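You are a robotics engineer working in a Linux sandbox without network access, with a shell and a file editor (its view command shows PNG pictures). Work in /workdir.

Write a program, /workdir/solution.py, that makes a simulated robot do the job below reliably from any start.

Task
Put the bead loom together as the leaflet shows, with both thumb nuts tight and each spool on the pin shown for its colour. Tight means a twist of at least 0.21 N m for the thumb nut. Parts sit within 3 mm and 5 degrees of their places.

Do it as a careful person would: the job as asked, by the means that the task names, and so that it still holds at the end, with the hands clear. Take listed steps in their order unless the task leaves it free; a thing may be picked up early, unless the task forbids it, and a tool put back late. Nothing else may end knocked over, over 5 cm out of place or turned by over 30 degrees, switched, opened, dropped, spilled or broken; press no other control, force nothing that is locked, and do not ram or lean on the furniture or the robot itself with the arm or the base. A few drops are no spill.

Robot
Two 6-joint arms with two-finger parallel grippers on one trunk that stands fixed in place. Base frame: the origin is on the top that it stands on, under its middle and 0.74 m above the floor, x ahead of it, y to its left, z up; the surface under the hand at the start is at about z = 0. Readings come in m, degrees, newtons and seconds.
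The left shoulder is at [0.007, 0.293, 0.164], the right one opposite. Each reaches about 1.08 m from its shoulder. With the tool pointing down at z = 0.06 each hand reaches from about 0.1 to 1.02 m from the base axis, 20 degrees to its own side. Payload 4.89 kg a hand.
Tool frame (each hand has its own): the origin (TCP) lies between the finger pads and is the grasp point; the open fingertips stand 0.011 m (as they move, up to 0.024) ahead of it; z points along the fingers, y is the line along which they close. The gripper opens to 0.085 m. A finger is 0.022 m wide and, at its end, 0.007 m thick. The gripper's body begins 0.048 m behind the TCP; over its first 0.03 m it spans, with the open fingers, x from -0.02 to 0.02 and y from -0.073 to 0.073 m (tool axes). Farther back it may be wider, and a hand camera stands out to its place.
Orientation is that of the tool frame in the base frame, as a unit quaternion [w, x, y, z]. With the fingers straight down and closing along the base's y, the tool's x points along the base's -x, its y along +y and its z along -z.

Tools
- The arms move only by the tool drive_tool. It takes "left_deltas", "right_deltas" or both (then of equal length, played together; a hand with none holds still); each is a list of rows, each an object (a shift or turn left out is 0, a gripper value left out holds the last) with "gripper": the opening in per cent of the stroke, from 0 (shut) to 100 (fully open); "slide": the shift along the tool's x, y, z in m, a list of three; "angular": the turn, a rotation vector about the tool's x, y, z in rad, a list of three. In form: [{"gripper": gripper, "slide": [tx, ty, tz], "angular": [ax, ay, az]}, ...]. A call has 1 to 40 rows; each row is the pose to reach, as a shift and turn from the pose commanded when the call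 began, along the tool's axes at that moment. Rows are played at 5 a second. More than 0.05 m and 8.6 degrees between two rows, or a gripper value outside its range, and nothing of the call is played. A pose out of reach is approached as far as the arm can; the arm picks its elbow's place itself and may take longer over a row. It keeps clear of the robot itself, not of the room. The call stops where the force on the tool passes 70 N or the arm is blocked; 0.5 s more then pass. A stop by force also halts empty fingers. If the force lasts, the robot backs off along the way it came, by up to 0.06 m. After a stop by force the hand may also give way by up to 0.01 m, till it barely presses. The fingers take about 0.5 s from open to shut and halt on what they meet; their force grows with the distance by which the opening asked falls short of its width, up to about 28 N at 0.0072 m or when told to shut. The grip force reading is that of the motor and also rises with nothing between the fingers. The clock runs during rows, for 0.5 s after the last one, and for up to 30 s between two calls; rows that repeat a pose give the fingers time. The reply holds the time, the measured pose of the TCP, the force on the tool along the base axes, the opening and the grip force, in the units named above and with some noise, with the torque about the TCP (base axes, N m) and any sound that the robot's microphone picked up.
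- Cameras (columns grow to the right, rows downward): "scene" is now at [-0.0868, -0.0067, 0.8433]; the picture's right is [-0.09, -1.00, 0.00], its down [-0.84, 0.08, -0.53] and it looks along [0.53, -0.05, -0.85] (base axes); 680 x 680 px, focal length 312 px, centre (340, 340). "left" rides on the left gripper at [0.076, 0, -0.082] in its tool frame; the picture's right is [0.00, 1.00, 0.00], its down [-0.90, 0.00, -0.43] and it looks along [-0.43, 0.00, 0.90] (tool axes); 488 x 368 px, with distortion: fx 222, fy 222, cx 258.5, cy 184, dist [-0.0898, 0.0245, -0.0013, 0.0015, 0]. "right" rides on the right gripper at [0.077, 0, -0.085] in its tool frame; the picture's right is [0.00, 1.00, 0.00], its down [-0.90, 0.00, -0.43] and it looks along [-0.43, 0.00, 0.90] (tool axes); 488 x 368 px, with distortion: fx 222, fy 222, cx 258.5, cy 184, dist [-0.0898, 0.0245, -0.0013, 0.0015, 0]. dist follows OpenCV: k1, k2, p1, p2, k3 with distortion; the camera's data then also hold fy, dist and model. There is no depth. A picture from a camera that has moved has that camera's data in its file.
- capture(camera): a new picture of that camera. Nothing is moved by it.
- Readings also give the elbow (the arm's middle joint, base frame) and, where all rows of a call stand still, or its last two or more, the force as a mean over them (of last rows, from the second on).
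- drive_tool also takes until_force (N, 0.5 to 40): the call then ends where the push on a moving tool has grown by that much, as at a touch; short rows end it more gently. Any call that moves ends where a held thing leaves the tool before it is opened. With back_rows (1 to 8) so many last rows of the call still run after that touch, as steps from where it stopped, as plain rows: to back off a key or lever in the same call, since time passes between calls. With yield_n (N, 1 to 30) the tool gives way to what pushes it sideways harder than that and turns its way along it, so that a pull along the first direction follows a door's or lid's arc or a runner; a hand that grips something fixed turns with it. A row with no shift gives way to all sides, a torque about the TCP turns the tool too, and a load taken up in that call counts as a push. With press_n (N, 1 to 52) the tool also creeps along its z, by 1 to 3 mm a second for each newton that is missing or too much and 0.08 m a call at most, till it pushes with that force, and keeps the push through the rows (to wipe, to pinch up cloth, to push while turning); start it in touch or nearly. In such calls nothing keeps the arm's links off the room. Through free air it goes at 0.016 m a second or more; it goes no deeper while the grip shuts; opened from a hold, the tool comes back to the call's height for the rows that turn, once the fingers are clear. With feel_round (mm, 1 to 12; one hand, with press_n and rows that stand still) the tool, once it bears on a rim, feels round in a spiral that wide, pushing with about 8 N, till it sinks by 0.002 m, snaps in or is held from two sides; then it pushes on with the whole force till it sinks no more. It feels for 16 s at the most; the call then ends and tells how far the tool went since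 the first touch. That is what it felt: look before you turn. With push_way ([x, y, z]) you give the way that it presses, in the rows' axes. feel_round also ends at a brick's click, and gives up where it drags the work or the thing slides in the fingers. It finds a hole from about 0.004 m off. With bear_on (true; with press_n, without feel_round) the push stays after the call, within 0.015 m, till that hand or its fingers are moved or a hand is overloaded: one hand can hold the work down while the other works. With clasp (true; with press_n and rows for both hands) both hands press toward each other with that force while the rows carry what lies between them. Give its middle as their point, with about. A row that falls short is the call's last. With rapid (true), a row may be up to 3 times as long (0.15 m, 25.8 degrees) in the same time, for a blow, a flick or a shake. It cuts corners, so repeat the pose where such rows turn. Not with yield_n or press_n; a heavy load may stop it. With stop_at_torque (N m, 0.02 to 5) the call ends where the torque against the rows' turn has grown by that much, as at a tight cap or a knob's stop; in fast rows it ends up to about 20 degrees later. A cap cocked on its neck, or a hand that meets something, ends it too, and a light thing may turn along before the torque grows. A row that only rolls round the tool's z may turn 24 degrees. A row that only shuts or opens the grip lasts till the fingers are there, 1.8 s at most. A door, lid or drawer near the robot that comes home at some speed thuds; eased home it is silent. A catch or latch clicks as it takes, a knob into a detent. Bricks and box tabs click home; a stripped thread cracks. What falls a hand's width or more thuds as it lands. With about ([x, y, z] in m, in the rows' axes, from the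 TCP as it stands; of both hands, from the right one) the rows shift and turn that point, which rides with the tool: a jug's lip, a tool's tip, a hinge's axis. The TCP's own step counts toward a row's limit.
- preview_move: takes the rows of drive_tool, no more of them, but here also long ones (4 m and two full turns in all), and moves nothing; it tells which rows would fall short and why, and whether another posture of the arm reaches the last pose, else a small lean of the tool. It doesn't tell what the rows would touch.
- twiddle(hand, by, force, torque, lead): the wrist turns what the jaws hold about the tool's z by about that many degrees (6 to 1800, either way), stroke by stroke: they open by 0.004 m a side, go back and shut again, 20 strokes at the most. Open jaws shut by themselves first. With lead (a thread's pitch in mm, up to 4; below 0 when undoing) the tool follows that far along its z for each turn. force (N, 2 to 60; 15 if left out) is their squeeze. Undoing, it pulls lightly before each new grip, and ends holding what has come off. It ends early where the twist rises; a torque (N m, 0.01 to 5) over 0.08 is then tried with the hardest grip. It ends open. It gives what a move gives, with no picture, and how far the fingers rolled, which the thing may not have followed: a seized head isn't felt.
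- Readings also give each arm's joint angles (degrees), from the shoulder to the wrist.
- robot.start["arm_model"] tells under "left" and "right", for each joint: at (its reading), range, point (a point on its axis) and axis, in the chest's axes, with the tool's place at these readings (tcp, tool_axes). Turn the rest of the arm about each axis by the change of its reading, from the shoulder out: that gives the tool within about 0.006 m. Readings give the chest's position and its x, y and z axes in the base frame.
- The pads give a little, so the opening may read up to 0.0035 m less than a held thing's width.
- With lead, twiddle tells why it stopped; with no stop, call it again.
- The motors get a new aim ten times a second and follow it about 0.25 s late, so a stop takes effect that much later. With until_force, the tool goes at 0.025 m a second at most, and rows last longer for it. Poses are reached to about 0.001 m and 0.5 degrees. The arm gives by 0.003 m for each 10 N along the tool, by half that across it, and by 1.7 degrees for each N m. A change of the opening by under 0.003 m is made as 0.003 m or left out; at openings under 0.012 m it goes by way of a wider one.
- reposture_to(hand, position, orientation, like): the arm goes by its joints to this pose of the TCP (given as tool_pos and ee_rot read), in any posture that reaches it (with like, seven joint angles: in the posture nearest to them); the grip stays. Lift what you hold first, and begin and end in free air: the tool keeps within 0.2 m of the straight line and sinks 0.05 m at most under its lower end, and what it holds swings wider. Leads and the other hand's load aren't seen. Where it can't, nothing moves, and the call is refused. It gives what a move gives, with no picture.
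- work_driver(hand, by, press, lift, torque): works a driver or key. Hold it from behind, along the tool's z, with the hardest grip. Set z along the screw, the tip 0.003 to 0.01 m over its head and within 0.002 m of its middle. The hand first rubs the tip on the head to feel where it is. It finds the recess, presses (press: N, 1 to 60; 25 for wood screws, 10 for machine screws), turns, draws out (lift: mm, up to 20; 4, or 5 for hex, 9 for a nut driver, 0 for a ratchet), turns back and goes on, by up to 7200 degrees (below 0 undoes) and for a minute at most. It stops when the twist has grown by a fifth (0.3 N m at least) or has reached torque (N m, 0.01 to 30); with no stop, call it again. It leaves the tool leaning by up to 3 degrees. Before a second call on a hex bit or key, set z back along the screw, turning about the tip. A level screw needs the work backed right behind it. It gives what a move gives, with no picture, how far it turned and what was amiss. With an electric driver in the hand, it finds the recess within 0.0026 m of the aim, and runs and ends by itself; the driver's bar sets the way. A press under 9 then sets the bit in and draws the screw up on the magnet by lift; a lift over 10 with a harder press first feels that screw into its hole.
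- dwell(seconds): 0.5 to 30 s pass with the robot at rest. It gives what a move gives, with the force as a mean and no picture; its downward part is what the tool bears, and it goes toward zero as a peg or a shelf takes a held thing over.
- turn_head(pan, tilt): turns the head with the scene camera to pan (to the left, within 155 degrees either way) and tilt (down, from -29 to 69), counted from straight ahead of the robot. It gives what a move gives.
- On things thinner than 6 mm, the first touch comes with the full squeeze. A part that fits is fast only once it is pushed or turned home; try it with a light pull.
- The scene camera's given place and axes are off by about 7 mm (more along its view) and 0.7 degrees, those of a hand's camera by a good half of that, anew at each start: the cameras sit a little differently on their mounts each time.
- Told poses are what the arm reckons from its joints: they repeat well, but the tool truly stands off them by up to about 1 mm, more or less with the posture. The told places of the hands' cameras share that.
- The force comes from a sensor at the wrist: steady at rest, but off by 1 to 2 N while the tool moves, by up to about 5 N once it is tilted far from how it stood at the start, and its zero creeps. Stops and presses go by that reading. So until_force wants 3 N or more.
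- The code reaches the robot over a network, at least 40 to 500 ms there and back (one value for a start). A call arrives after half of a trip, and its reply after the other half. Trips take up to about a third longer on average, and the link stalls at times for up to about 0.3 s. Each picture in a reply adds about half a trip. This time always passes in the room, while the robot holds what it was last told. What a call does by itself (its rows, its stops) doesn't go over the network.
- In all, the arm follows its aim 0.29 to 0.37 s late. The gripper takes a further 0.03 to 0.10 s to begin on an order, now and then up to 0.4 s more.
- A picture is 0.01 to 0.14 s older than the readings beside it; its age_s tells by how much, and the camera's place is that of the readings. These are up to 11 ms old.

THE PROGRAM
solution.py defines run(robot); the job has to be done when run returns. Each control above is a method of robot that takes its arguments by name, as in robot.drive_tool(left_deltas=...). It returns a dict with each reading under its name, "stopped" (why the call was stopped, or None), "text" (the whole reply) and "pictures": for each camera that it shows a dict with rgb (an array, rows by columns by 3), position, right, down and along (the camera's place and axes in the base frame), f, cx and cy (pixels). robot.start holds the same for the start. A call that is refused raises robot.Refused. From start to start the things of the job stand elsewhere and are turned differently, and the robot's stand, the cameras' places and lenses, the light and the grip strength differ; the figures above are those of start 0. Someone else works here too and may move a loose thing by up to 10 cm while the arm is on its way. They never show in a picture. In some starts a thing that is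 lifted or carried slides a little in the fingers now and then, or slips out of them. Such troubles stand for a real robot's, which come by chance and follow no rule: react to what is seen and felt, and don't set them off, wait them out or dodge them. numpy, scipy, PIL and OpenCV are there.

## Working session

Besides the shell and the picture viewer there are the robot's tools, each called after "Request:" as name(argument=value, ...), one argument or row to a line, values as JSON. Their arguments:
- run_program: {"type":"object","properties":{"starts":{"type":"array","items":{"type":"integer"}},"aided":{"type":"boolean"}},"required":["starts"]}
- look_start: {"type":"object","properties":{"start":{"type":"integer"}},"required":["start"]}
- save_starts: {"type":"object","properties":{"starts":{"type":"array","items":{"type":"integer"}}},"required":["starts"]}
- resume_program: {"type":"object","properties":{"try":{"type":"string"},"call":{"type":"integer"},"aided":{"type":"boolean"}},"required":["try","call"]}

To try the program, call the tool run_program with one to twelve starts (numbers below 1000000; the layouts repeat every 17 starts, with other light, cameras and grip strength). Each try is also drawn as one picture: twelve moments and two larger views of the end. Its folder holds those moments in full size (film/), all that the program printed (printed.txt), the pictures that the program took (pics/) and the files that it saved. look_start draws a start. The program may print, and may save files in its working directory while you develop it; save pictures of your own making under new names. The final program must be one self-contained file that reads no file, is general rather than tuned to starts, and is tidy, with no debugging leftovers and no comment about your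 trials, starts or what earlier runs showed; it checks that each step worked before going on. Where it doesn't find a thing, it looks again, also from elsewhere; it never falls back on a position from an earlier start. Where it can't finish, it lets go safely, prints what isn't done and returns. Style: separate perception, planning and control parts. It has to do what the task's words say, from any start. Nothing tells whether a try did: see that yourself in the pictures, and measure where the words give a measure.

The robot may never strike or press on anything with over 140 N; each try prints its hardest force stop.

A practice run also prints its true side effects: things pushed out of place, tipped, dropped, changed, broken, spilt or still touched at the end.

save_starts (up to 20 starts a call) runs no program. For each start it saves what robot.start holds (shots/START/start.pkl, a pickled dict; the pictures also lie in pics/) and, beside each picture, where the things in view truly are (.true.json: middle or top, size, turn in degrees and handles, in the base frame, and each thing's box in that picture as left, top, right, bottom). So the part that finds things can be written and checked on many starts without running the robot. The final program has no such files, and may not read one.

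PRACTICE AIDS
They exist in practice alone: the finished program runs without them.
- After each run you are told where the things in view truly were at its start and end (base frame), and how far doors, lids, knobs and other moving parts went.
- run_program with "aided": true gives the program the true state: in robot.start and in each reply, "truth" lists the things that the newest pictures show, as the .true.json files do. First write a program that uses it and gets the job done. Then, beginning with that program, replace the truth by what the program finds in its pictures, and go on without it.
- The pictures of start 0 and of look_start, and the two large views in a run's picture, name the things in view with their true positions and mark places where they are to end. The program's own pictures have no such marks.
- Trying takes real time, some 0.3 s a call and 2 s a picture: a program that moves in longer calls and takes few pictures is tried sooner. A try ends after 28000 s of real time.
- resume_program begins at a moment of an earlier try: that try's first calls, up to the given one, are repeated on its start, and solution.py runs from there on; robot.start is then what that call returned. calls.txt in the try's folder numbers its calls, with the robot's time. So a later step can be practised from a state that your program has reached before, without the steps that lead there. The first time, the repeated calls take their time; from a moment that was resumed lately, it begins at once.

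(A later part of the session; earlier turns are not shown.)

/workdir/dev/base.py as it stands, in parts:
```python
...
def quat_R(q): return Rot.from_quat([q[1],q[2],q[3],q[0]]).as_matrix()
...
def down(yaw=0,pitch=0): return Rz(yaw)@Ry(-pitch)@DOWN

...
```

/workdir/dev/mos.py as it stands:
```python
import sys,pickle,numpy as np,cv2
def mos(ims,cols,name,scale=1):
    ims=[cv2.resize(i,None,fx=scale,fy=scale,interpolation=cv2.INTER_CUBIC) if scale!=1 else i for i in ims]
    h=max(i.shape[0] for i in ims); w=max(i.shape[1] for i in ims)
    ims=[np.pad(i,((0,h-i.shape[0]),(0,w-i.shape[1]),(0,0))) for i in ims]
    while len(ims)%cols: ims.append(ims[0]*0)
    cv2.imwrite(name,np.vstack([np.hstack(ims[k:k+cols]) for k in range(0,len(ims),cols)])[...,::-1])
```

```bash
cd /workdir; cut -c1-175 runs/003_start1/printed.txt | sed -n 3,28p; python3 -c "
import sys; sys.path.insert(0,'dev')
from base import *
from mos import mos
np.set_printoptions(precision=4,suppress=True,linewidth=200)
log=pickle.load(open('runs/003_start1/log.pkl','rb'))
for i,l in enumerate(log[:26]):
    c=l['pic'];R=quat_R(l['rot'])
    print(i,l['tag'],R.T@(c['position']-l['pos']),R.T@c['along'],[(t['centre'],t['yaw']) for t in l['truth'] if t['name']=='end frame' and t['centre'][1]>0])
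I=[np.ascontiguousarray(l['pic']['rgb'][::-1,::-1]) for l in log]
mos([I[k] for k in (2,4,5,11,12,13,14,15,16,18,19,20,21,22,23,25)],4,'pics/b.png',1)
"
```

```text
left go [ 0.2041 -0.025   0.2144] -> [ 0.2037 -0.0246  0.2151] F [ 0.8 -0.3  0.3] open 0.0853 pics [] [50.9, -1.0, 0.0, 109.5, 101.8, 81.8, 50.5]
left go [ 0.222  -0.0005  0.1839] -> [ 0.2218 -0.0006  0.1843] F [ 0.2 -0.5  0.4] open 0.0853 pics [] [53.5, -0.9, 0.0, 114.3, 109.1, 93.2, -36.6]
left go [0.21   0.0837 0.0804] -> [0.2094 0.0835 0.0807] F [ 0.4  0.3 -0.5] open 0.0853 pics [] [32.8, -13.8, 0.0, 150.8, 147.8, 73.8, -55.7]
left go [0.2155 0.0065 0.1177] -> [0.2151 0.0062 0.1179] F [ 0.2 -0.3  0. ] open 0.0853 pics [] [51.8, 0.6, 0.0, 125.0, 125.1, 90.1, 6.9]
left go [0.1987 0.075  0.0725] -> [0.1984 0.0753 0.0723] F [ 0.5 -0.2 -0.1] open 0.0853 pics [] [61.0, -0.9, 0.0, 145.2, 156.9, 111.3, 58.6]
left go [ 0.2287 -0.025   0.0725] -> [ 0.2282 -0.0252  0.0724] F [ 0.3  0.3 -0.3] open 0.0853 pics [] [64.1, 12.0, 0.0, 129.5, 152.7, 112.0, 61.9]
left go [ 0.234  -0.025   0.0723] -> [ 0.233  -0.0247  0.0732] F [-0.1 -0.1 -0.3] open 0.0853 pics [] [52.2, 9.7, 0.0, 123.2, 132.6, 89.6, 52.0]
left go [0.222  0.075  0.0723] -> [0.2214 0.0745 0.0726] F [ 0.1 -0.5  0.1] open 0.0853 pics [] [44.1, -3.2, 0.0, 137.4, 134.0, 89.6, 43.9]
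left go [ 0.247  -0.125   0.0723] -> [ 0.2461 -0.1245  0.0721] F [0.2 0.  0. ] open 0.0853 pics [] [57.6, 21.4, 0.0, 107.2, 128.1, 89.8, 57.4]
left go [ 0.2174 -0.0329  0.1177] -> [ 0.2167 -0.0323  0.1174] F [ 0.3 -0.5 -0.1] open 0.0853 pics [] [54.4, 5.4, 0.0, 120.1, 125.6, 89.5, 114.4]
left go [ 0.222  -0.0553  0.163 ] -> [ 0.2216 -0.0546  0.1629] F [ 0.   0.1 -0.3] open 0.0853 pics [] [55.6, 4.7, 0.0, 113.2, 118.2, 89.7, 145.5]
left go [0.3  0.2  0.25] -> [0.2996 0.1998 0.2502] F [-0.5 -0.9  0.4] open 0.0853 pics [] [18.1, -27.1, 0.0, 124.5, 97.6, 89.8, 18.0]
left go [0.347  0.222  0.1023] -> [0.3465 0.2219 0.1025] F [ 0.2 -0.1  0.2] open 0.0853 pics [] [12.0, -12.3, 0.0, 138.9, 125.9, 89.9, 12.0]
left go [0.368  0.222  0.0924] -> [0.3679 0.222  0.0921] F [-0.2 -0.2  0.5] open 0.0853 pics [] [8.6, 4.6, 0.0, 122.2, 101.2, 86.4, 7.8]
left go [0.311  0.222  0.1071] -> [0.3105 0.2218 0.1078] F [ 0.6  0.3 -0.1] open 0.0853 pics [] [22.3, -22.1, 0.0, 159.1, 164.7, 100.8, 19.4]
left go [0.3191 0.2086 0.1174] -> [0.3186 0.2087 0.1172] F [0.6 0.1 0.4] open 0.0853 pics [] [29.1, -14.7, 0.0, 142.9, 135.6, 108.1, 67.9]
left go [0.3322 0.1899 0.1128] -> [0.3322 0.1903 0.1135] F [ 0.  -0.5  1. ] open 0.0853 pics [] [35.1, 0.9, 0.0, 126.4, 111.5, 115.1, 123.7]
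left go [0.3372 0.247  0.0975] -> [0.3367 0.2465 0.0974] F [ 0.4 -0.5 -0.4] open 0.0853 pics [] [-5.2, -20.4, 0.0, 145.7, 122.5, 74.8, 79.3]
left go [0.3385 0.222  0.1205] -> [0.3389 0.222  0.1204] F [ 0.3 -0.3  0. ] open 0.0853 pics [] [12.2, -15.6, 0.0, 137.9, 121.8, 89.9, 12.0]
left go [0.335  0.1969 0.0975] -> [0.3348 0.1968 0.0978] F [-0.1 -0.5  1.1] open 0.0853 pics [] [26.6, -4.2, 0.0, 132.8, 121.6, 103.7, -62.7]
left go [0.335  0.2595 0.1098] -> [0.3351 0.2595 0.1098] F [ 0.5  1.3 -1.2] open 0.0853 pics [] [-24.3, -26.1, 0.0, 148.4, 106.6, 58.7, -118.7]
left go [0.335  0.3702 0.0697] -> [0.3345 0.3698 0.07  ] F [ 0.4  0.5 -1.1] open 0.0853 pics [] [-45.5, -18.2, 0.0, 148.8, 104.2, 66.4, -141.1]
left go [0.335  0.3301 0.0617] -> [0.3347 0.33   0.0618] F [0.1 0.1 0.2] open 0.0853 pics [] [-4.6, -16.3, 0.0, 149.8, 134.0, 95.2, -94.5]
left go [0.335 0.35  0.13 ] -> [0.335  0.35   0.1296] F [ 0.1 -0.1 -0.2] open 0.0853 pics [] [-14.0, -28.9, 0.0, 143.6, 114.5, 89.9, -14.1]
left go [0.3554 0.38   0.0642] -> [0.3556 0.3796 0.0644] F [ 0.2 -0.7  0.3] open 0.0853 pics [] [-18.8, -16.4, 0.0, 148.8, 131.7, 90.2, -18.9]
left go [0.2452 0.1977 0.0733] -> [0.2445 0.1977 0.0736] F [1.1 0.2 0.1] open 0.0853 pics [] [38.9, -15.7, 0.0, 152.3, 144.0, 108.5, 67.6]
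0 bed [ 0.0761 -0.0001 -0.085 ] [-0.4273 -0.0023  0.9041] [([0.335, 0.222, 0.044], 0.0)]
1 bed [ 0.0766  0.0004 -0.0848] [-0.43   -0.0011  0.9027] [([0.335, 0.222, 0.044], 0.0)]
2 bed [ 0.0769  0.0001 -0.0846] [-0.4313  0.0013  0.9022] [([0.335, 0.222, 0.044], 0.0)]
3 bed [ 0.0765  0.0005 -0.0848] [-0.4315 -0.0018  0.9021] [([0.335, 0.222, 0.044], 0.0)]
4 bed [ 0.076  -0.0004 -0.0847] [-0.4302 -0.0004  0.9028] [([0.335, 0.222, 0.044], 0.0)]
5 bed [ 0.0765 -0.0002 -0.0845] [-0.43   -0.0026  0.9028] [([0.335, 0.222, 0.044], 0.0)]
6 bed [ 0.0762 -0.0003 -0.085 ] [-0.4296  0.      0.903 ] [([0.335, 0.222, 0.044], 0.0)]
7 bed [ 0.0764  0.0001 -0.0848] [-0.4298  0.0028  0.9029] [([0.335, 0.222, 0.044], 0.0)]
8 bed [ 0.0764  0.0001 -0.0845] [-0.4317 -0.0039  0.902 ] [([0.335, 0.222, 0.044], 0.0)]
9 bed [ 0.077  -0.0007 -0.0847] [-0.4301 -0.0007  0.9028] [([0.335, 0.222, 0.044], 0.0)]
10 bed [ 0.077  -0.0007 -0.0849] [-0.4291  0.0013  0.9033] [([0.335, 0.222, 0.044], 0.0)]
11 frame [ 0.0764  0.0002 -0.0844] [-0.4306 -0.0011  0.9024] [([0.335, 0.222, 0.044], 0.0)]
12 frame [ 0.0764  0.0002 -0.0847] [-0.4306 -0.0018  0.9026] [([0.335, 0.222, 0.044], 0.0)]
13 frame [ 0.0765 -0.0002 -0.0841] [-0.4306  0.0002  0.9026] [([0.335, 0.222, 0.044], 0.0)]
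14 frame [ 0.0764 -0.0003 -0.0847] [-0.429  -0.      0.9034] [([0.335, 0.222, 0.044], 0.0)]
15 frame [ 0.0769 -0.0006 -0.0848] [-0.4288 -0.0003  0.9034] [([0.335, 0.222, 0.044], 0.0)]
16 frame [ 0.0769 -0.0007 -0.0844] [-0.4314  0.0016  0.9021] [([0.335, 0.222, 0.044], 0.0)]
17 frame [ 0.0762 -0.0005 -0.0846] [-0.4297  0.0011  0.9029] [([0.335, 0.222, 0.044], 0.0)]
18 frame [ 0.0769  0.0004 -0.0848] [-0.4322 -0.0001  0.9018] [([0.335, 0.222, 0.044], 0.0)]
19 frame [ 0.0764  0.0004 -0.0848] [-0.4309 -0.0007  0.9024] [([0.335, 0.222, 0.044], 0.0)]
20 roller [ 0.0765  0.0007 -0.0847] [-0.4281 -0.0018  0.9038] [([0.335, 0.222, 0.044], 0.0)]
21 roller [ 0.0768  0.0003 -0.0844] [-0.4332 -0.0004  0.9013] [([0.335, 0.222, 0.044], 0.0)]
22 comb [ 0.0766 -0.0001 -0.0841] [-0.4312  0.0006  0.9023] [([0.335, 0.222, 0.044], 0.0)]
23 nut [ 0.0761 -0.0008 -0.0842] [-0.4273 -0.0005  0.9041] [([0.33, 0.179, 0.044], 27.0)]
24 board [ 0.0767 -0.     -0.0852] [-0.4292 -0.0023  0.9033] [([0.33, 0.179, 0.044], 27.0)]
25 dish [ 0.0767 -0.0003 -0.0849] [-0.4326 -0.0015  0.9016] [([0.33, 0.179, 0.044], 27.0)]
```

View /workdir/pics/b.png

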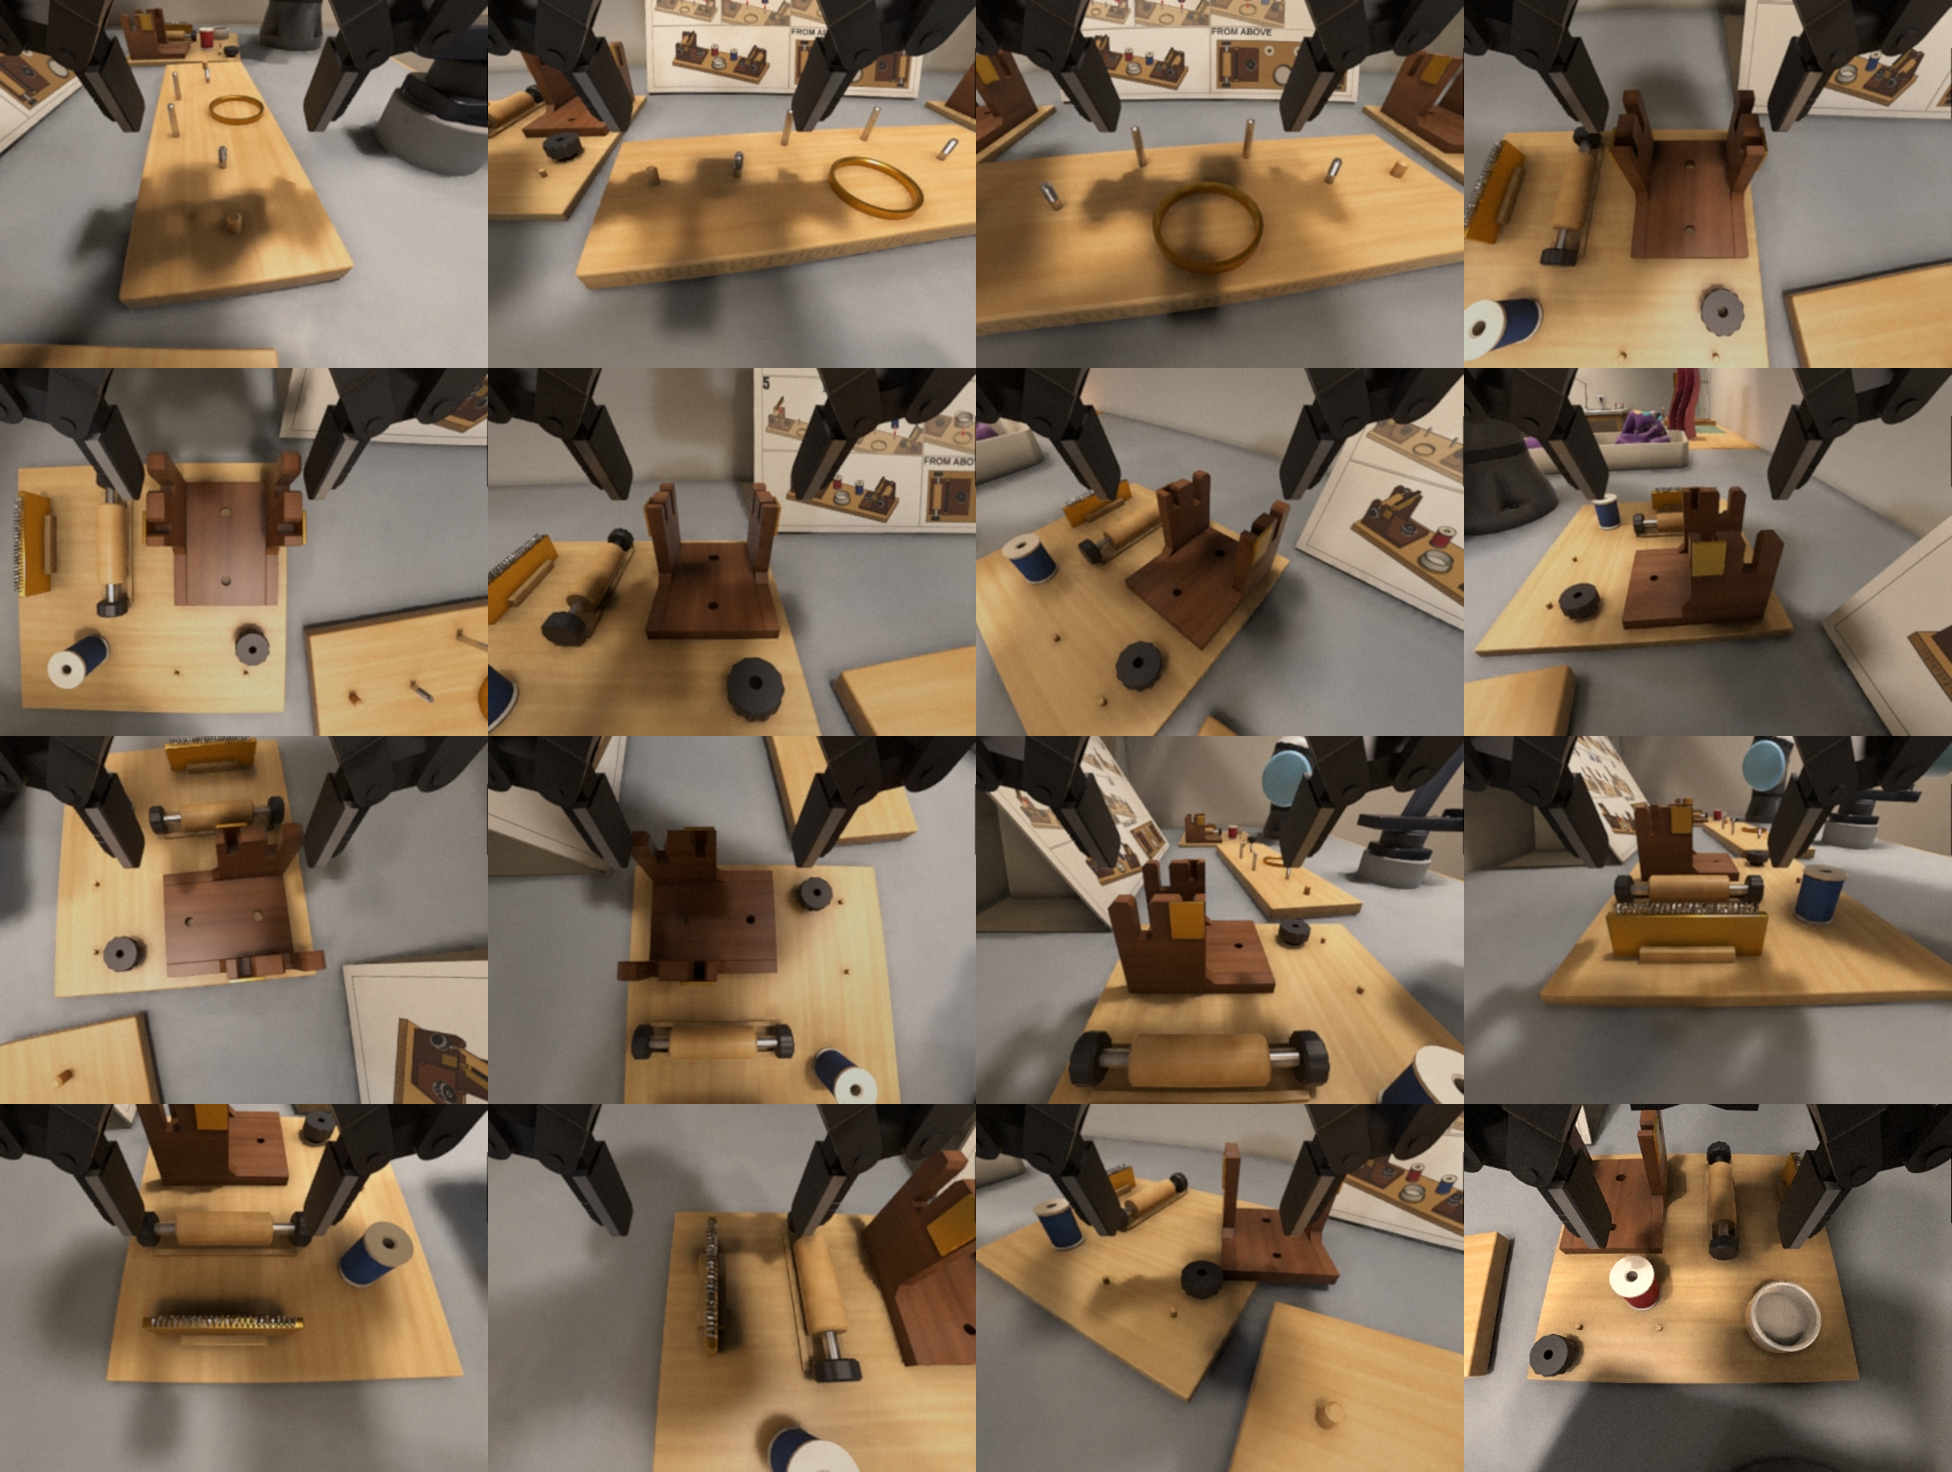

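```bash
mkdir -p /workdir/src; cd /workdir; cat > src/a_head.py <<'EOF'
"""Puts the bead loom together with two arms, guided by the hand cameras and by touch.

The file has five parts: geometry, shapes of the parts, perception, planning, control; the job is at the end.
Lengths are in metres, angles in degrees, and poses are 4 x 4 matrices in the base frame.
"""
import itertools

import cv2
import numpy as np
from scipy.spatial.transform import Rotation

MM = 0.001
X, Y, Z = np.eye(3)
SIDES = ("left", "right")


# ======================================================================================================
# Geometry
# ======================================================================================================

def unit(v):
    return v / np.maximum(np.linalg.norm(v, axis=-1, keepdims=True), 1e-12)


def shift(x=0.0, y=0.0, z=0.0):
    pose = np.eye(4)
    pose[:3, 3] = x, y, z
    return pose


def turn(axis, degrees):
    pose = np.eye(4)
    pose[:3, :3] = cv2.Rodrigues(np.radians(degrees) * np.asarray(axis, float))[0]
    return pose


def inverse(pose):
    out = np.eye(4)
    out[:3, :3] = pose[:3, :3].T
    out[:3, 3] = -pose[:3, :3].T @ pose[:3, 3]
    return out


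def carry(pose, points):
    return np.asarray(points, float) @ pose[:3, :3].T + pose[:3, 3]


def nudged(pose, step):
    """The pose shifted by step[:3] and turned by the rotation vector step[3:], both in its own axes."""
    change = shift(*step[:3])
    change[:3, :3] = cv2.Rodrigues(np.asarray(step[3:], float))[0]
    return pose @ change


def difference(start, end):
    """The step that nudges start into end."""
    change = inverse(start) @ end
    return np.r_[change[:3, 3], Rotation.from_matrix(change[:3, :3]).as_rotvec()]


def distance(a, b):
    return float(np.linalg.norm(a[:3, 3] - b[:3, 3]))


def angle_between(a, b):
    return float(np.degrees(np.arccos(np.clip(unit(a) @ unit(b), -1, 1))))


def heading(v):
    return float(np.degrees(np.arctan2(v[1], v[0])))


def wrap(degrees):
    return (degrees + 180.0) % 360.0 - 180.0


def flat_pose(x, y, z, yaw=0.0):
    return shift(x, y, z) @ turn(Z, yaw)


def hand_pose(point, yaw=0.0, pitch=0.0, roll=0.0):
    """Tool pose with the fingers down. At yaw 0 the camera is on the robot's side; pitch swings the tips away from it."""
    return shift(*point) @ turn(Z, yaw) @ turn(Y, 180.0 - pitch) @ turn(X, roll)
EOF
cat > src/b_shapes.py <<'EOF'


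# ======================================================================================================
# Shapes of the parts, in millimetres, each in its own frame
# ======================================================================================================

COLOURS = {"table": (140, 136, 130), "pine": (205, 155, 90), "walnut": (95, 50, 30), "brass": (150, 98, 18),
           "black": (45, 42, 40), "steel": (120, 108, 95), "cream": (215, 200, 170), "china": (180, 170, 155),
           "red": (125, 22, 25), "blue": (32, 45, 80), "bore": (60, 42, 28), "paper": (200, 185, 160),
           "robot": (30, 30, 30)}
MATERIALS = list(COLOURS)
AXES = {"z": np.eye(3), "y": np.array([X, Z, Y]), "x": np.array([Y, Z, X])}


class Shape:
    """A union of convex solids, with points on its edges and on its round sides."""

    def __init__(self, spacing=2.5):
        self.spacing = spacing
        self.planes, self.materials, self.corners = [], [], []
        self.edge_points, self.edge_tangents = np.zeros((0, 3)), np.zeros((0, 3))
        self.round_sides = np.zeros((0, 7))

    def _solid(self, outline, low, high, axis, material):
        outline = np.asarray(outline, float)
        along = np.roll(outline, -1, 0) - outline
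        normals = unit(along[:, ::-1] * (1, -1))
        normals *= np.sign(np.sum(normals * (outline - outline.mean(0)), 1))[:, None]
        planes = np.r_[np.c_[normals, 0 * normals[:, 0], np.sum(normals * outline, 1)], [[0, 0, -1, -low], [0, 0, 1, high]]]
        self.planes.append(np.c_[planes[:, :3] @ AXES[axis], planes[:, 3] * MM])
        self.materials.append(MATERIALS.index(material))
        corners = np.array([[u, v, w] for w in (low, high) for u, v in outline]) @ AXES[axis]
        self.corners.append(corners * MM)
        return corners

    def _edge(self, points, tangents):
        self.edge_points = np.r_[self.edge_points, points * MM]
        self.edge_tangents = np.r_[self.edge_tangents, np.broadcast_to(unit(tangents), points.shape)]

    def _stations(self, length):
        count = max(1, round(length / self.spacing))
        return (np.arange(count)[:, None] + 0.5) / count

    def prism(self, outline, low, high, material, axis="z", edges=True):
        corners = self._solid(outline, low, high, axis, material)
        n = len(outline)
        for i in range(n if edges else 0):
            for a, b in ((i, (i + 1) % n), (n + i, n + (i + 1) % n), (i, n + i)):
                along = corners[b] - corners[a]
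                self._edge(corners[a] + self._stations(np.linalg.norm(along)) * along, along)
        return self

    def box(self, xs, ys, zs, material, edges=True):
        outline = [(xs[0], ys[0]), (xs[1], ys[0]), (xs[1], ys[1]), (xs[0], ys[1])]
        return self.prism(outline, min(zs), max(zs), material, edges=edges)

    def _rims(self, centre, radius, low, high, axis):
        angles = 2 * np.pi * self._stations(max(2 * np.pi * radius, 12 * self.spacing))[:, 0]
        for level in (low, high):
            points = np.c_[centre[0] + radius * np.cos(angles), centre[1] + radius * np.sin(angles), level + 0 * angles]
            self._edge(points @ AXES[axis], np.c_[-np.sin(angles), np.cos(angles), 0 * angles] @ AXES[axis])
        for station in self._stations(high - low)[:, 0]:
            middle = np.array([*centre, low + station * (high - low)]) @ AXES[axis]
            self.round_sides = np.r_[self.round_sides, [np.r_[middle * MM, AXES[axis][2], radius * MM]]]

    def cylinder(self, centre, radius, low, high, material, axis="z", edges=True):
        count = 8 if radius < 6 else 20
        angles = 2 * np.pi * np.arange(count) / count
        self._solid(np.c_[np.cos(angles), np.sin(angles)] * radius + centre, low, high, axis, material)
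        if edges:
            self._rims(centre, radius, low, high, axis)
        return self

    def tube(self, centre, inner, outer, low, high, material):
        angles = 2 * np.pi * np.arange(21) / 20
        ways = np.c_[np.cos(angles), np.sin(angles)]
        for a, b in zip(ways, ways[1:]):
            self._solid(np.array([inner * a, outer * a, outer * b, inner * b]) + centre, low, high, "z", material)
        self._rims(centre, outer, low, high, "z")
        self._rims(centre, inner, low, high, "z")
        return self


BED_TOP, BOARD_TOP = 14, 9
STUD_X, DOWEL_X, FRAME_X = 86, 140, 116
PIN_X, PIN_Y, RING_Y = 39, 36, -24


def bed_shape():
    shape = Shape(4).box((-172, 172), (-60, 60), (0, BED_TOP), "pine")
    shape.spacing = 2.5
    for end in (-1, 1):
        shape.cylinder((end * STUD_X, 0), 3, BED_TOP, 36, "steel")
        shape.cylinder((end * DOWEL_X, 0), 3.5, BED_TOP, 24, "pine", edges=False)
        shape.cylinder((end * PIN_X, PIN_Y), 2.5, BED_TOP, 48, "steel")
    return shape.tube((0, RING_Y), 25, 28, BED_TOP, BED_TOP + 6, "brass")


def board_shape():
    return Shape(5).box((-120, 120), (-110, 110), (0, BOARD_TOP), "pine")


def frame_shape():
    shape = Shape().box((-50, 50), (-42, 42), (0, 8), "walnut")
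    for side in (-1, 1):
        low, high = sorted((32 * side, 42 * side))
        shape.prism([(-4, 8), (50, 8), (50, 45), (-4, 45)], low, high, "walnut", "y")
        shape.prism([(-4, 45), (3, 45), (3, 67), (0, 70), (-4, 70)], low, high, "walnut", "y")
        shape.prism([(11, 45), (26, 45), (26, 67), (23, 70), (14, 70), (11, 67)], low, high, "walnut", "y")
        shape.prism([(37, 45), (50, 45), (50, 70), (40, 70), (37, 67)], low, high, "walnut", "y")
        shape.box((-4, 16), (42 * side, 44 * side), (45, 67), "brass")
    return shape
EOF
cat > src/c_vision.py <<'EOF'


# ======================================================================================================
# Perception: cameras, and fitting shapes to the edges in their pictures
# ======================================================================================================

class Body:
    """A shape at a pose."""

    def __init__(self, kind, shape, pose):
        self.kind, self.shape, self.pose = kind, shape, pose

    @property
    def place(self):
        return self.pose[:3, 3]


class Mount:
    """How a camera truly sits, as a correction to its told pose."""

    def __init__(self):
        self.correction = np.eye(4)


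class View:
    """One picture and the camera that took it."""

    def __init__(self, picture, mount, blockers=()):
        self.image = np.asarray(picture["rgb"], np.float32)
        self.told = shift(*picture["position"])
        u, _, vt = np.linalg.svd(np.array([picture["right"], picture["down"], picture["along"]], float).T)
        self.told[:3, :3] = u @ vt
        self.focal = np.array([picture["f"], picture.get("fy", picture["f"])], float)
        self.centre = np.array([picture["cx"], picture["cy"]], float) - 0.5
        self.lens = np.array(picture.get("dist", np.zeros(5)), float)
        self.mount, self.blockers = mount, list(blockers)

    @property
    def pose(self):
        return self.told @ self.mount.correction

    def pixels_of(self, seen):
        """Pixels of points that are given in the camera's own axes."""
        depth = np.maximum(seen[..., 2], 1e-3)
        x, y = seen[..., 0] / depth, seen[..., 1] / depth
        k1, k2, p1, p2, k3 = self.lens
        r2 = np.minimum(x * x + y * y, 9.0)
        gain = 1 + r2 * (k1 + r2 * (k2 + r2 * k3))
        bent = np.stack([x * gain + 2 * p1 * x * y + p2 * (r2 + 2 * x * x),
                         y * gain + p1 * (r2 + 2 * y * y) + 2 * p2 * x * y], -1)
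        return bent * self.focal + self.centre

    def project(self, points):
        return self.pixels_of(carry(inverse(self.pose), points))

    def rays(self, pixels):
        matrix = np.array([[self.focal[0], 0, self.centre[0]], [0, self.focal[1], self.centre[1]], [0, 0, 1]])
        plain = cv2.undistortPoints(np.asarray(pixels, float).reshape(-1, 1, 2), matrix, self.lens)[:, 0]
        return unit(np.c_[plain, np.ones(len(plain))]) @ self.pose[:3, :3].T

    def contains(self, pixels, margin=3):
        height, width = self.image.shape[:2]
        return np.all((pixels >= margin) & (pixels < np.array([width, height]) - margin - 1), -1)


def sample(image, pixels):
    """The image's values at a two-dimensional array of pixels."""
    pixels = pixels.astype(np.float32)
    return cv2.remap(image, pixels[..., 0], pixels[..., 1], cv2.INTER_LINEAR, borderMode=cv2.BORDER_REPLICATE)


def tint(rgb):
    """Brightness, yellowness and redness; the last two hardly change in a shadow."""
    r, g, b = np.moveaxis(np.log(np.maximum(np.asarray(rgb, np.float32), 0) + 12), -1, 0)
    return np.stack([0.17 * (r + g + b), g - b, 1.6 * (r - g)], -1)


TINTS = tint([COLOURS[name] for name in MATERIALS])


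def cast(origin, rays, bodies):
    """Where rays first meet a body or the table: range, material and index of the body (-1 for the table)."""
    reach = np.where(rays[:, 2] < -1e-3, -origin[2] / np.minimum(rays[:, 2], -1e-3), 9.0)
    material, owner = np.zeros(len(rays), int), np.full(len(rays), -1)
    for index, body in enumerate(bodies):
        start, ways = carry(inverse(body.pose), origin), rays @ body.pose[:3, :3]
        corners = np.concatenate(body.shape.corners)
        middle = (corners.max(0) + corners.min(0)) / 2
        radius = np.linalg.norm(corners - middle, axis=1).max()
        near = np.flatnonzero(np.sum((middle - start) ** 2) - (ways @ (middle - start)) ** 2 < radius ** 2)
        if not len(near):
            continue
        planes = np.concatenate(body.shape.planes)
        firsts = np.cumsum([0] + [len(p) for p in body.shape.planes[:-1]])
        slope = (planes[:, :3] @ ways[near].T).astype(np.float32)
        slope[np.abs(slope) < 1e-7] = 1e-7
        crossing = (planes[:, 3] - planes[:, :3] @ start).astype(np.float32)[:, None] / slope
        enter = np.maximum.reduceat(np.where(slope < 0, crossing, -9), firsts)
        leave = np.minimum.reduceat(np.where(slope > 0, crossing, 9), firsts)
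        enter[(enter > leave) | (enter < 0)] = 9
        solid, hit = enter.argmin(0), enter.min(0)
        closer = hit < reach[near]
        near = near[closer]
        reach[near], material[near], owner[near] = hit[closer], np.array(body.shape.materials)[solid[closer]], index
    return reach, material, owner


class Outline:
    """The points of a body at which a view should show a change of material, and the edges found near them."""

    def __init__(self, view, body, others):
        self.view, self.body = view, body
        eye = view.pose[:3, 3]
        points, tangents = self._candidates(carry(inverse(body.pose), eye))
        world = carry(body.pose, points)
        pixels = view.project(world)
        along = view.project(world + 0.5 * MM * tangents @ body.pose[:3, :3].T) - pixels
        span = np.linalg.norm(world - eye, axis=1)
        keep = view.contains(pixels, 5) & (np.linalg.norm(along, axis=1) > 0.15 * MM * view.focal[0] / span)
        bodies = [body] + [b for b in others if b is not body] + view.blockers
        if keep.any():
            keep[keep] = cast(eye, unit(world[keep] - eye), bodies)[0] > span[keep] - 1.0 * MM
        self.points, self.normals = points[keep], unit(along[keep][:, ::-1] * (1, -1))
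        self.contrast, self.sides = np.zeros((0, 3)), np.zeros((0, 2), int)
        if keep.any():
            self._choose(pixels[keep], bodies)
        self.found, self.quality = np.zeros((len(self.points), 2)), np.zeros(len(self.points))

    def _candidates(self, eye):
        shape = self.body.shape
        middles, axes, radii = shape.round_sides[:, :3], shape.round_sides[:, 3:6], shape.round_sides[:, 6:]
        toward = eye - middles
        toward -= axes * np.sum(toward * axes, 1, keepdims=True)
        cosine = np.minimum(radii / np.maximum(np.linalg.norm(toward, axis=1, keepdims=True), 1e-9), 1)
        ahead, aside = radii * cosine * unit(toward), radii * np.sqrt(1 - cosine ** 2) * np.cross(axes, unit(toward))
        return (np.r_[shape.edge_points, middles + ahead + aside, middles + ahead - aside],
                np.r_[shape.edge_tangents, axes, axes])

    def _choose(self, pixels, bodies):
        offsets = np.array([-2.2, -0.7, 0.7, 2.2])
        rays = self.view.rays(pixels[:, None] + offsets[:, None] * self.normals[:, None])
        _, material, owner = (a.reshape(-1, 4) for a in cast(self.view.pose[:3, 3], rays, bodies))
        keep = ((material[:, 0] == material[:, 1]) & (material[:, 2] == material[:, 3]) & (material[:, 1] != material[:, 2])
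                & np.any(owner[:, 1:3] == 0, 1) & np.all(material != MATERIALS.index("robot"), 1))
        self.points, self.normals, self.sides = self.points[keep], self.normals[keep], material[keep, 1:3]
        self.contrast = TINTS[self.sides[:, 1]] - TINTS[self.sides[:, 0]]

    def search(self, reach):
        """Finds, within reach pixels of each point, the edge that best has the expected contrast."""
        if not len(self.points):
            return
        pixels = self.view.project(carry(self.body.pose, self.points))
        steps = np.arange(-2 * np.ceil(reach) - 4, 2 * np.ceil(reach) + 5) / 2
        line = pixels[:, None] + steps[:, None] * self.normals[:, None]
        sideways = (self.normals[:, ::-1] * (1, -1))[:, None]
        profile = sum(sample(self.view.image, line + k * sideways) for k in (-1, 0, 1)) / 3
        slope = np.linalg.norm(profile[:, 4:] + profile[:, 3:-1] - profile[:, 1:-3] - profile[:, :-4], axis=2)[:, 1:-1]
        change = tint(profile[:, 6:]) - tint(profile[:, :-6])
        size = np.linalg.norm(self.contrast, axis=1)[:, None]
        agreement = np.einsum("nsc,nc->ns", change, self.contrast) / size
        quality = (np.clip(agreement / np.maximum(np.linalg.norm(change, axis=2), 1e-6), 0, 1) ** 2
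                   * np.clip(agreement / (0.35 * size + 0.05), 0, 1))[:, 1:-1]
        before, at, after = slope[:, :-2], slope[:, 1:-1], slope[:, 2:]
        steps = steps[4:-4]
        quality *= (at >= before) & (at > after)
        best = np.argmax(quality * np.sqrt(at) * np.exp(-(steps / reach) ** 2), 1)
        pick = np.arange(len(best)), best
        fraction = (before[pick] - after[pick]) / np.minimum(2 * (before[pick] - 2 * at[pick] + after[pick]), -1e-6)
        self.found = pixels + (steps[best] + 0.5 * np.clip(fraction, -0.5, 0.5))[:, None] * self.normals
        self.quality = quality[pick]

    def misses(self):
        return np.sum((self.view.project(carry(self.body.pose, self.points)) - self.found) * self.normals, 1)

    def slopes(self):
        """How the misses change with a nudge of the body and with a nudge of the camera."""
        to_camera = inverse(self.view.pose) @ self.body.pose
        seen = carry(to_camera, self.points)
        here = self.view.pixels_of(seen)
        pull = np.stack([np.sum((self.view.pixels_of(seen + 1e-5 * e) - here) * self.normals, 1) for e in np.eye(3)], 1) / 1e-5
        own = pull @ to_camera[:3, :3]
        return np.c_[own, np.cross(self.points, own)], -np.c_[pull, np.cross(seen, pull)]


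def spread(mm, degrees):
    """How far a pose may be off, along and about its own axes."""
    return np.r_[np.broadcast_to(mm, 3) * MM, np.radians(np.broadcast_to(degrees, 3))]


def fit(views, loose, others=(), mounts=(), reaches=(6, 4, 2.5, 1.5, 1.5)):
    """Moves bodies, given as (body, spread), and camera mounts till their outlines lie on the pictures' edges.

    Returns the outlines of the last round.
    """
    unknowns = [(body, "pose", body.pose, width) for body, width in loose]
    unknowns += [(mount, "correction", np.eye(4), spread(5, 0.6)) for mount in mounts]
    slot = {id(u[0]): np.arange(6 * i, 6 * i + 6) for i, u in enumerate(unknowns)}
    stiffness = np.concatenate([u[3] for u in unknowns]) ** -2.0
    scene = [body for body, _ in loose] + [b for b in others if id(b) not in slot]
    outlines = []
    for number, reach in enumerate(reaches):
        if number % 2 == 0:
            outlines = [o for o in (Outline(v, b, scene) for v in views for b, _ in loose) if len(o.points)]
        for outline in outlines:
            outline.search(reach)
        for _ in range(4):
            normal = np.diag(stiffness)
            gradient = stiffness * np.concatenate([difference(prior, getattr(thing, name)) for thing, name, prior, _ in unknowns])
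            for outline in outlines:
                misses, (slopes, by_camera) = outline.misses(), outline.slopes()
                weights = outline.quality / (1 + (misses / (0.4 * reach)) ** 2) ** 2
                columns = slot[id(outline.body)]
                if id(outline.view.mount) in slot:
                    slopes, columns = np.c_[slopes, by_camera], np.r_[columns, slot[id(outline.view.mount)]]
                normal[np.ix_(columns, columns)] += slopes.T @ (weights[:, None] * slopes)
                gradient[columns] += slopes.T @ (weights * misses)
            step = -np.linalg.solve(normal, gradient)
            for thing, name, _, _ in unknowns:
                setattr(thing, name, nudged(getattr(thing, name), step[slot[id(thing)]]))
    return outlines


def support(outlines):
    """The share of the outline that lies on edges of the right contrast, and how many points were in sight."""
    scores = [np.minimum(1, 1.6 * o.quality) * (np.abs(o.misses()) < 1.3) for o in outlines]
    count = sum(map(len, scores))
    return (float(np.concatenate(scores).mean()) if count else 0.0), count
EOF
cat > dev/lib.py <<'EOF'
import sys,glob,pickle,json,time,os
sys.path.insert(0,'/workdir/dev')
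from mos import mos
for f in sorted(glob.glob('/workdir/src/*.py')): exec(compile(open(f).read(),f,'exec'))
np.set_printoptions(precision=4,suppress=True,linewidth=200)
def qpose(p,q):
    T=shift(*p); T[:3,:3]=Rotation.from_quat([q[1],q[2],q[3],q[0]]).as_matrix(); return T
def overlay(view,outlines,S=3,crop=None,flip=True,gain=1.0):
    im=cv2.resize(np.clip(view.image*gain,0,255).astype(np.uint8),None,fx=S,fy=S,interpolation=cv2.INTER_CUBIC)
    allp=[]
    for o in outlines:
        if o.view is not view: continue
        px=view.project(carry(o.body.pose,o.points)); allp.append(px); m=o.misses()
        for p,q,e in zip(px,o.quality,m):
            cv2.circle(im,tuple(np.round(((p+.5)*S-.5)*8).astype(int)),8,(0,255,0) if q>.4 and abs(e)<1.3 else (255,0,255),-1,cv2.LINE_AA,3)
    if crop and allp:
        a=np.concatenate(allp); c=(a.max(0)+a.min(0))/2*S
        x0=int(np.clip(c[0]-crop[0]/2,0,im.shape[1]-crop[0])); y0=int(np.clip(c[1]-crop[1]/2,0,im.shape[0]-crop[1]))
        im=im[y0:y0+crop[1],x0:x0+crop[0]]
    elif crop: im=im[:crop[1],:crop[0]]
    return np.ascontiguousarray(im[::-1,::-1]) if flip else im
def ortho(view,T,us,vs,S=8,gain=1.3,grid=10):
    """image of plane z=0 of T; us, vs ranges in mm"""
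    u=np.arange(us[0],us[1],1/S); v=np.arange(vs[1],vs[0],-1/S)
    U,V=np.meshgrid(u,v); P=carry(T,np.stack([U,V,0*U],-1)*MM)
    px=view.project(P).astype(np.float32)
    im=np.clip(255*(np.clip(cv2.remap(view.image,px[...,0],px[...,1],cv2.INTER_CUBIC),0,255)/255)**(1/gain),0,255).astype(np.uint8)
    ov=im.copy()
    for a in range(int(np.ceil(us[0]/grid))*grid,int(us[1])+1,grid):
        x=int(round((a-us[0])*S)); cv2.line(ov,(x,0),(x,im.shape[0]),(0,255,255),1); cv2.putText(im,str(a),(x+2,12),0,.42,(0,0,255),1);cv2.putText(ov,str(a),(x+2,12),0,.42,(0,0,255),1)
    for a in range(int(np.ceil(vs[0]/grid))*grid,int(vs[1])+1,grid):
        y=int(round((vs[1]-a)*S)); cv2.line(ov,(0,y),(im.shape[1],y),(0,255,255),1); cv2.putText(im,str(a),(2,y-2),0,.42,(0,0,255),1);cv2.putText(ov,str(a),(2,y-2),0,.42,(0,0,255),1)
    return cv2.addWeighted(im,.6,ov,.4,0)
def show(T): return f"({T[0,3]*1000:.2f},{T[1,3]*1000:.2f},{T[2,3]*1000:.2f}) yaw {heading(T[:3,0]):.2f} tilt {angle_between(T[:3,2],Z):.2f}"
def showm(m):
    d=difference(np.eye(4),m.correction); return f"{d[:3]*1000} mm {np.degrees(d[3:])} deg"
EOF
cat > dev/cal1.py <<'EOF'
exec(open('/workdir/dev/lib.py').read())
log=pickle.load(open('runs/003_start1/log.pkl','rb'))
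m=Mount(); V=[View(l['pic'],m) for l in log]
bed=Body('bed',bed_shape(),flat_pose(.222,-.025,0,-82)); board=Body('board',board_shape(),flat_pose(.295,.29,0,-90))
fr=Body('frame',frame_shape(),flat_pose(.335,.222,.009,0))
t=time.time()
W=spread((5,5,.5),(.1,.1,2))
o=fit(V[:23],[(bed,W),(board,W)],[fr],[m],reaches=(12,10,6,4,2.5,1.5,1.5,1.5))
print(time.time()-t,show(bed.pose),show(board.pose),showm(m),support(o))
for v in V[:23]:
    oo=[a for a in o if a.view is v]; print(np.round(support(oo),2),end=' ')
pickle.dump((m.correction,bed.pose,board.pose),open('dev/cal1.pkl','wb'))
mos([overlay(V[k],o,2) for k in (1,4,6,12)],2,'pics/a.png')
EOF
python3 dev/cal1.py
```

```text
1.2680184841156006 (222.92,-26.10,3.50) yaw -82.30 tilt 0.12 (295.46,290.31,-0.47) yaw -90.01 tilt 0.09 [-2.545  -5.627   4.7713] mm [ 0.2526 -0.1346  0.1944] deg (0.6471343636512756, 8409)
[  0.64 623.  ] [  0.75 535.  ] [  0.71 539.  ] [  0.76 538.  ] [  0.7 533. ] [  0.68 463.  ] [  0.57 514.  ] [  0.67 514.  ] [  0.57 386.  ] [  0.55 582.  ] [  0.66 553.  ] [  0.67 128.  ] [  0.59 301.  ] [  0.56 108.  ] [  0.7 120. ] [  0.83 169.  ] [  0.62 210.  ] [  0.59 180.  ] [  0.6 220. ] [  0.57 554.  ] [  0.51 403.  ] [  0.75 170.  ] [ 0.87 66.  ] 
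```

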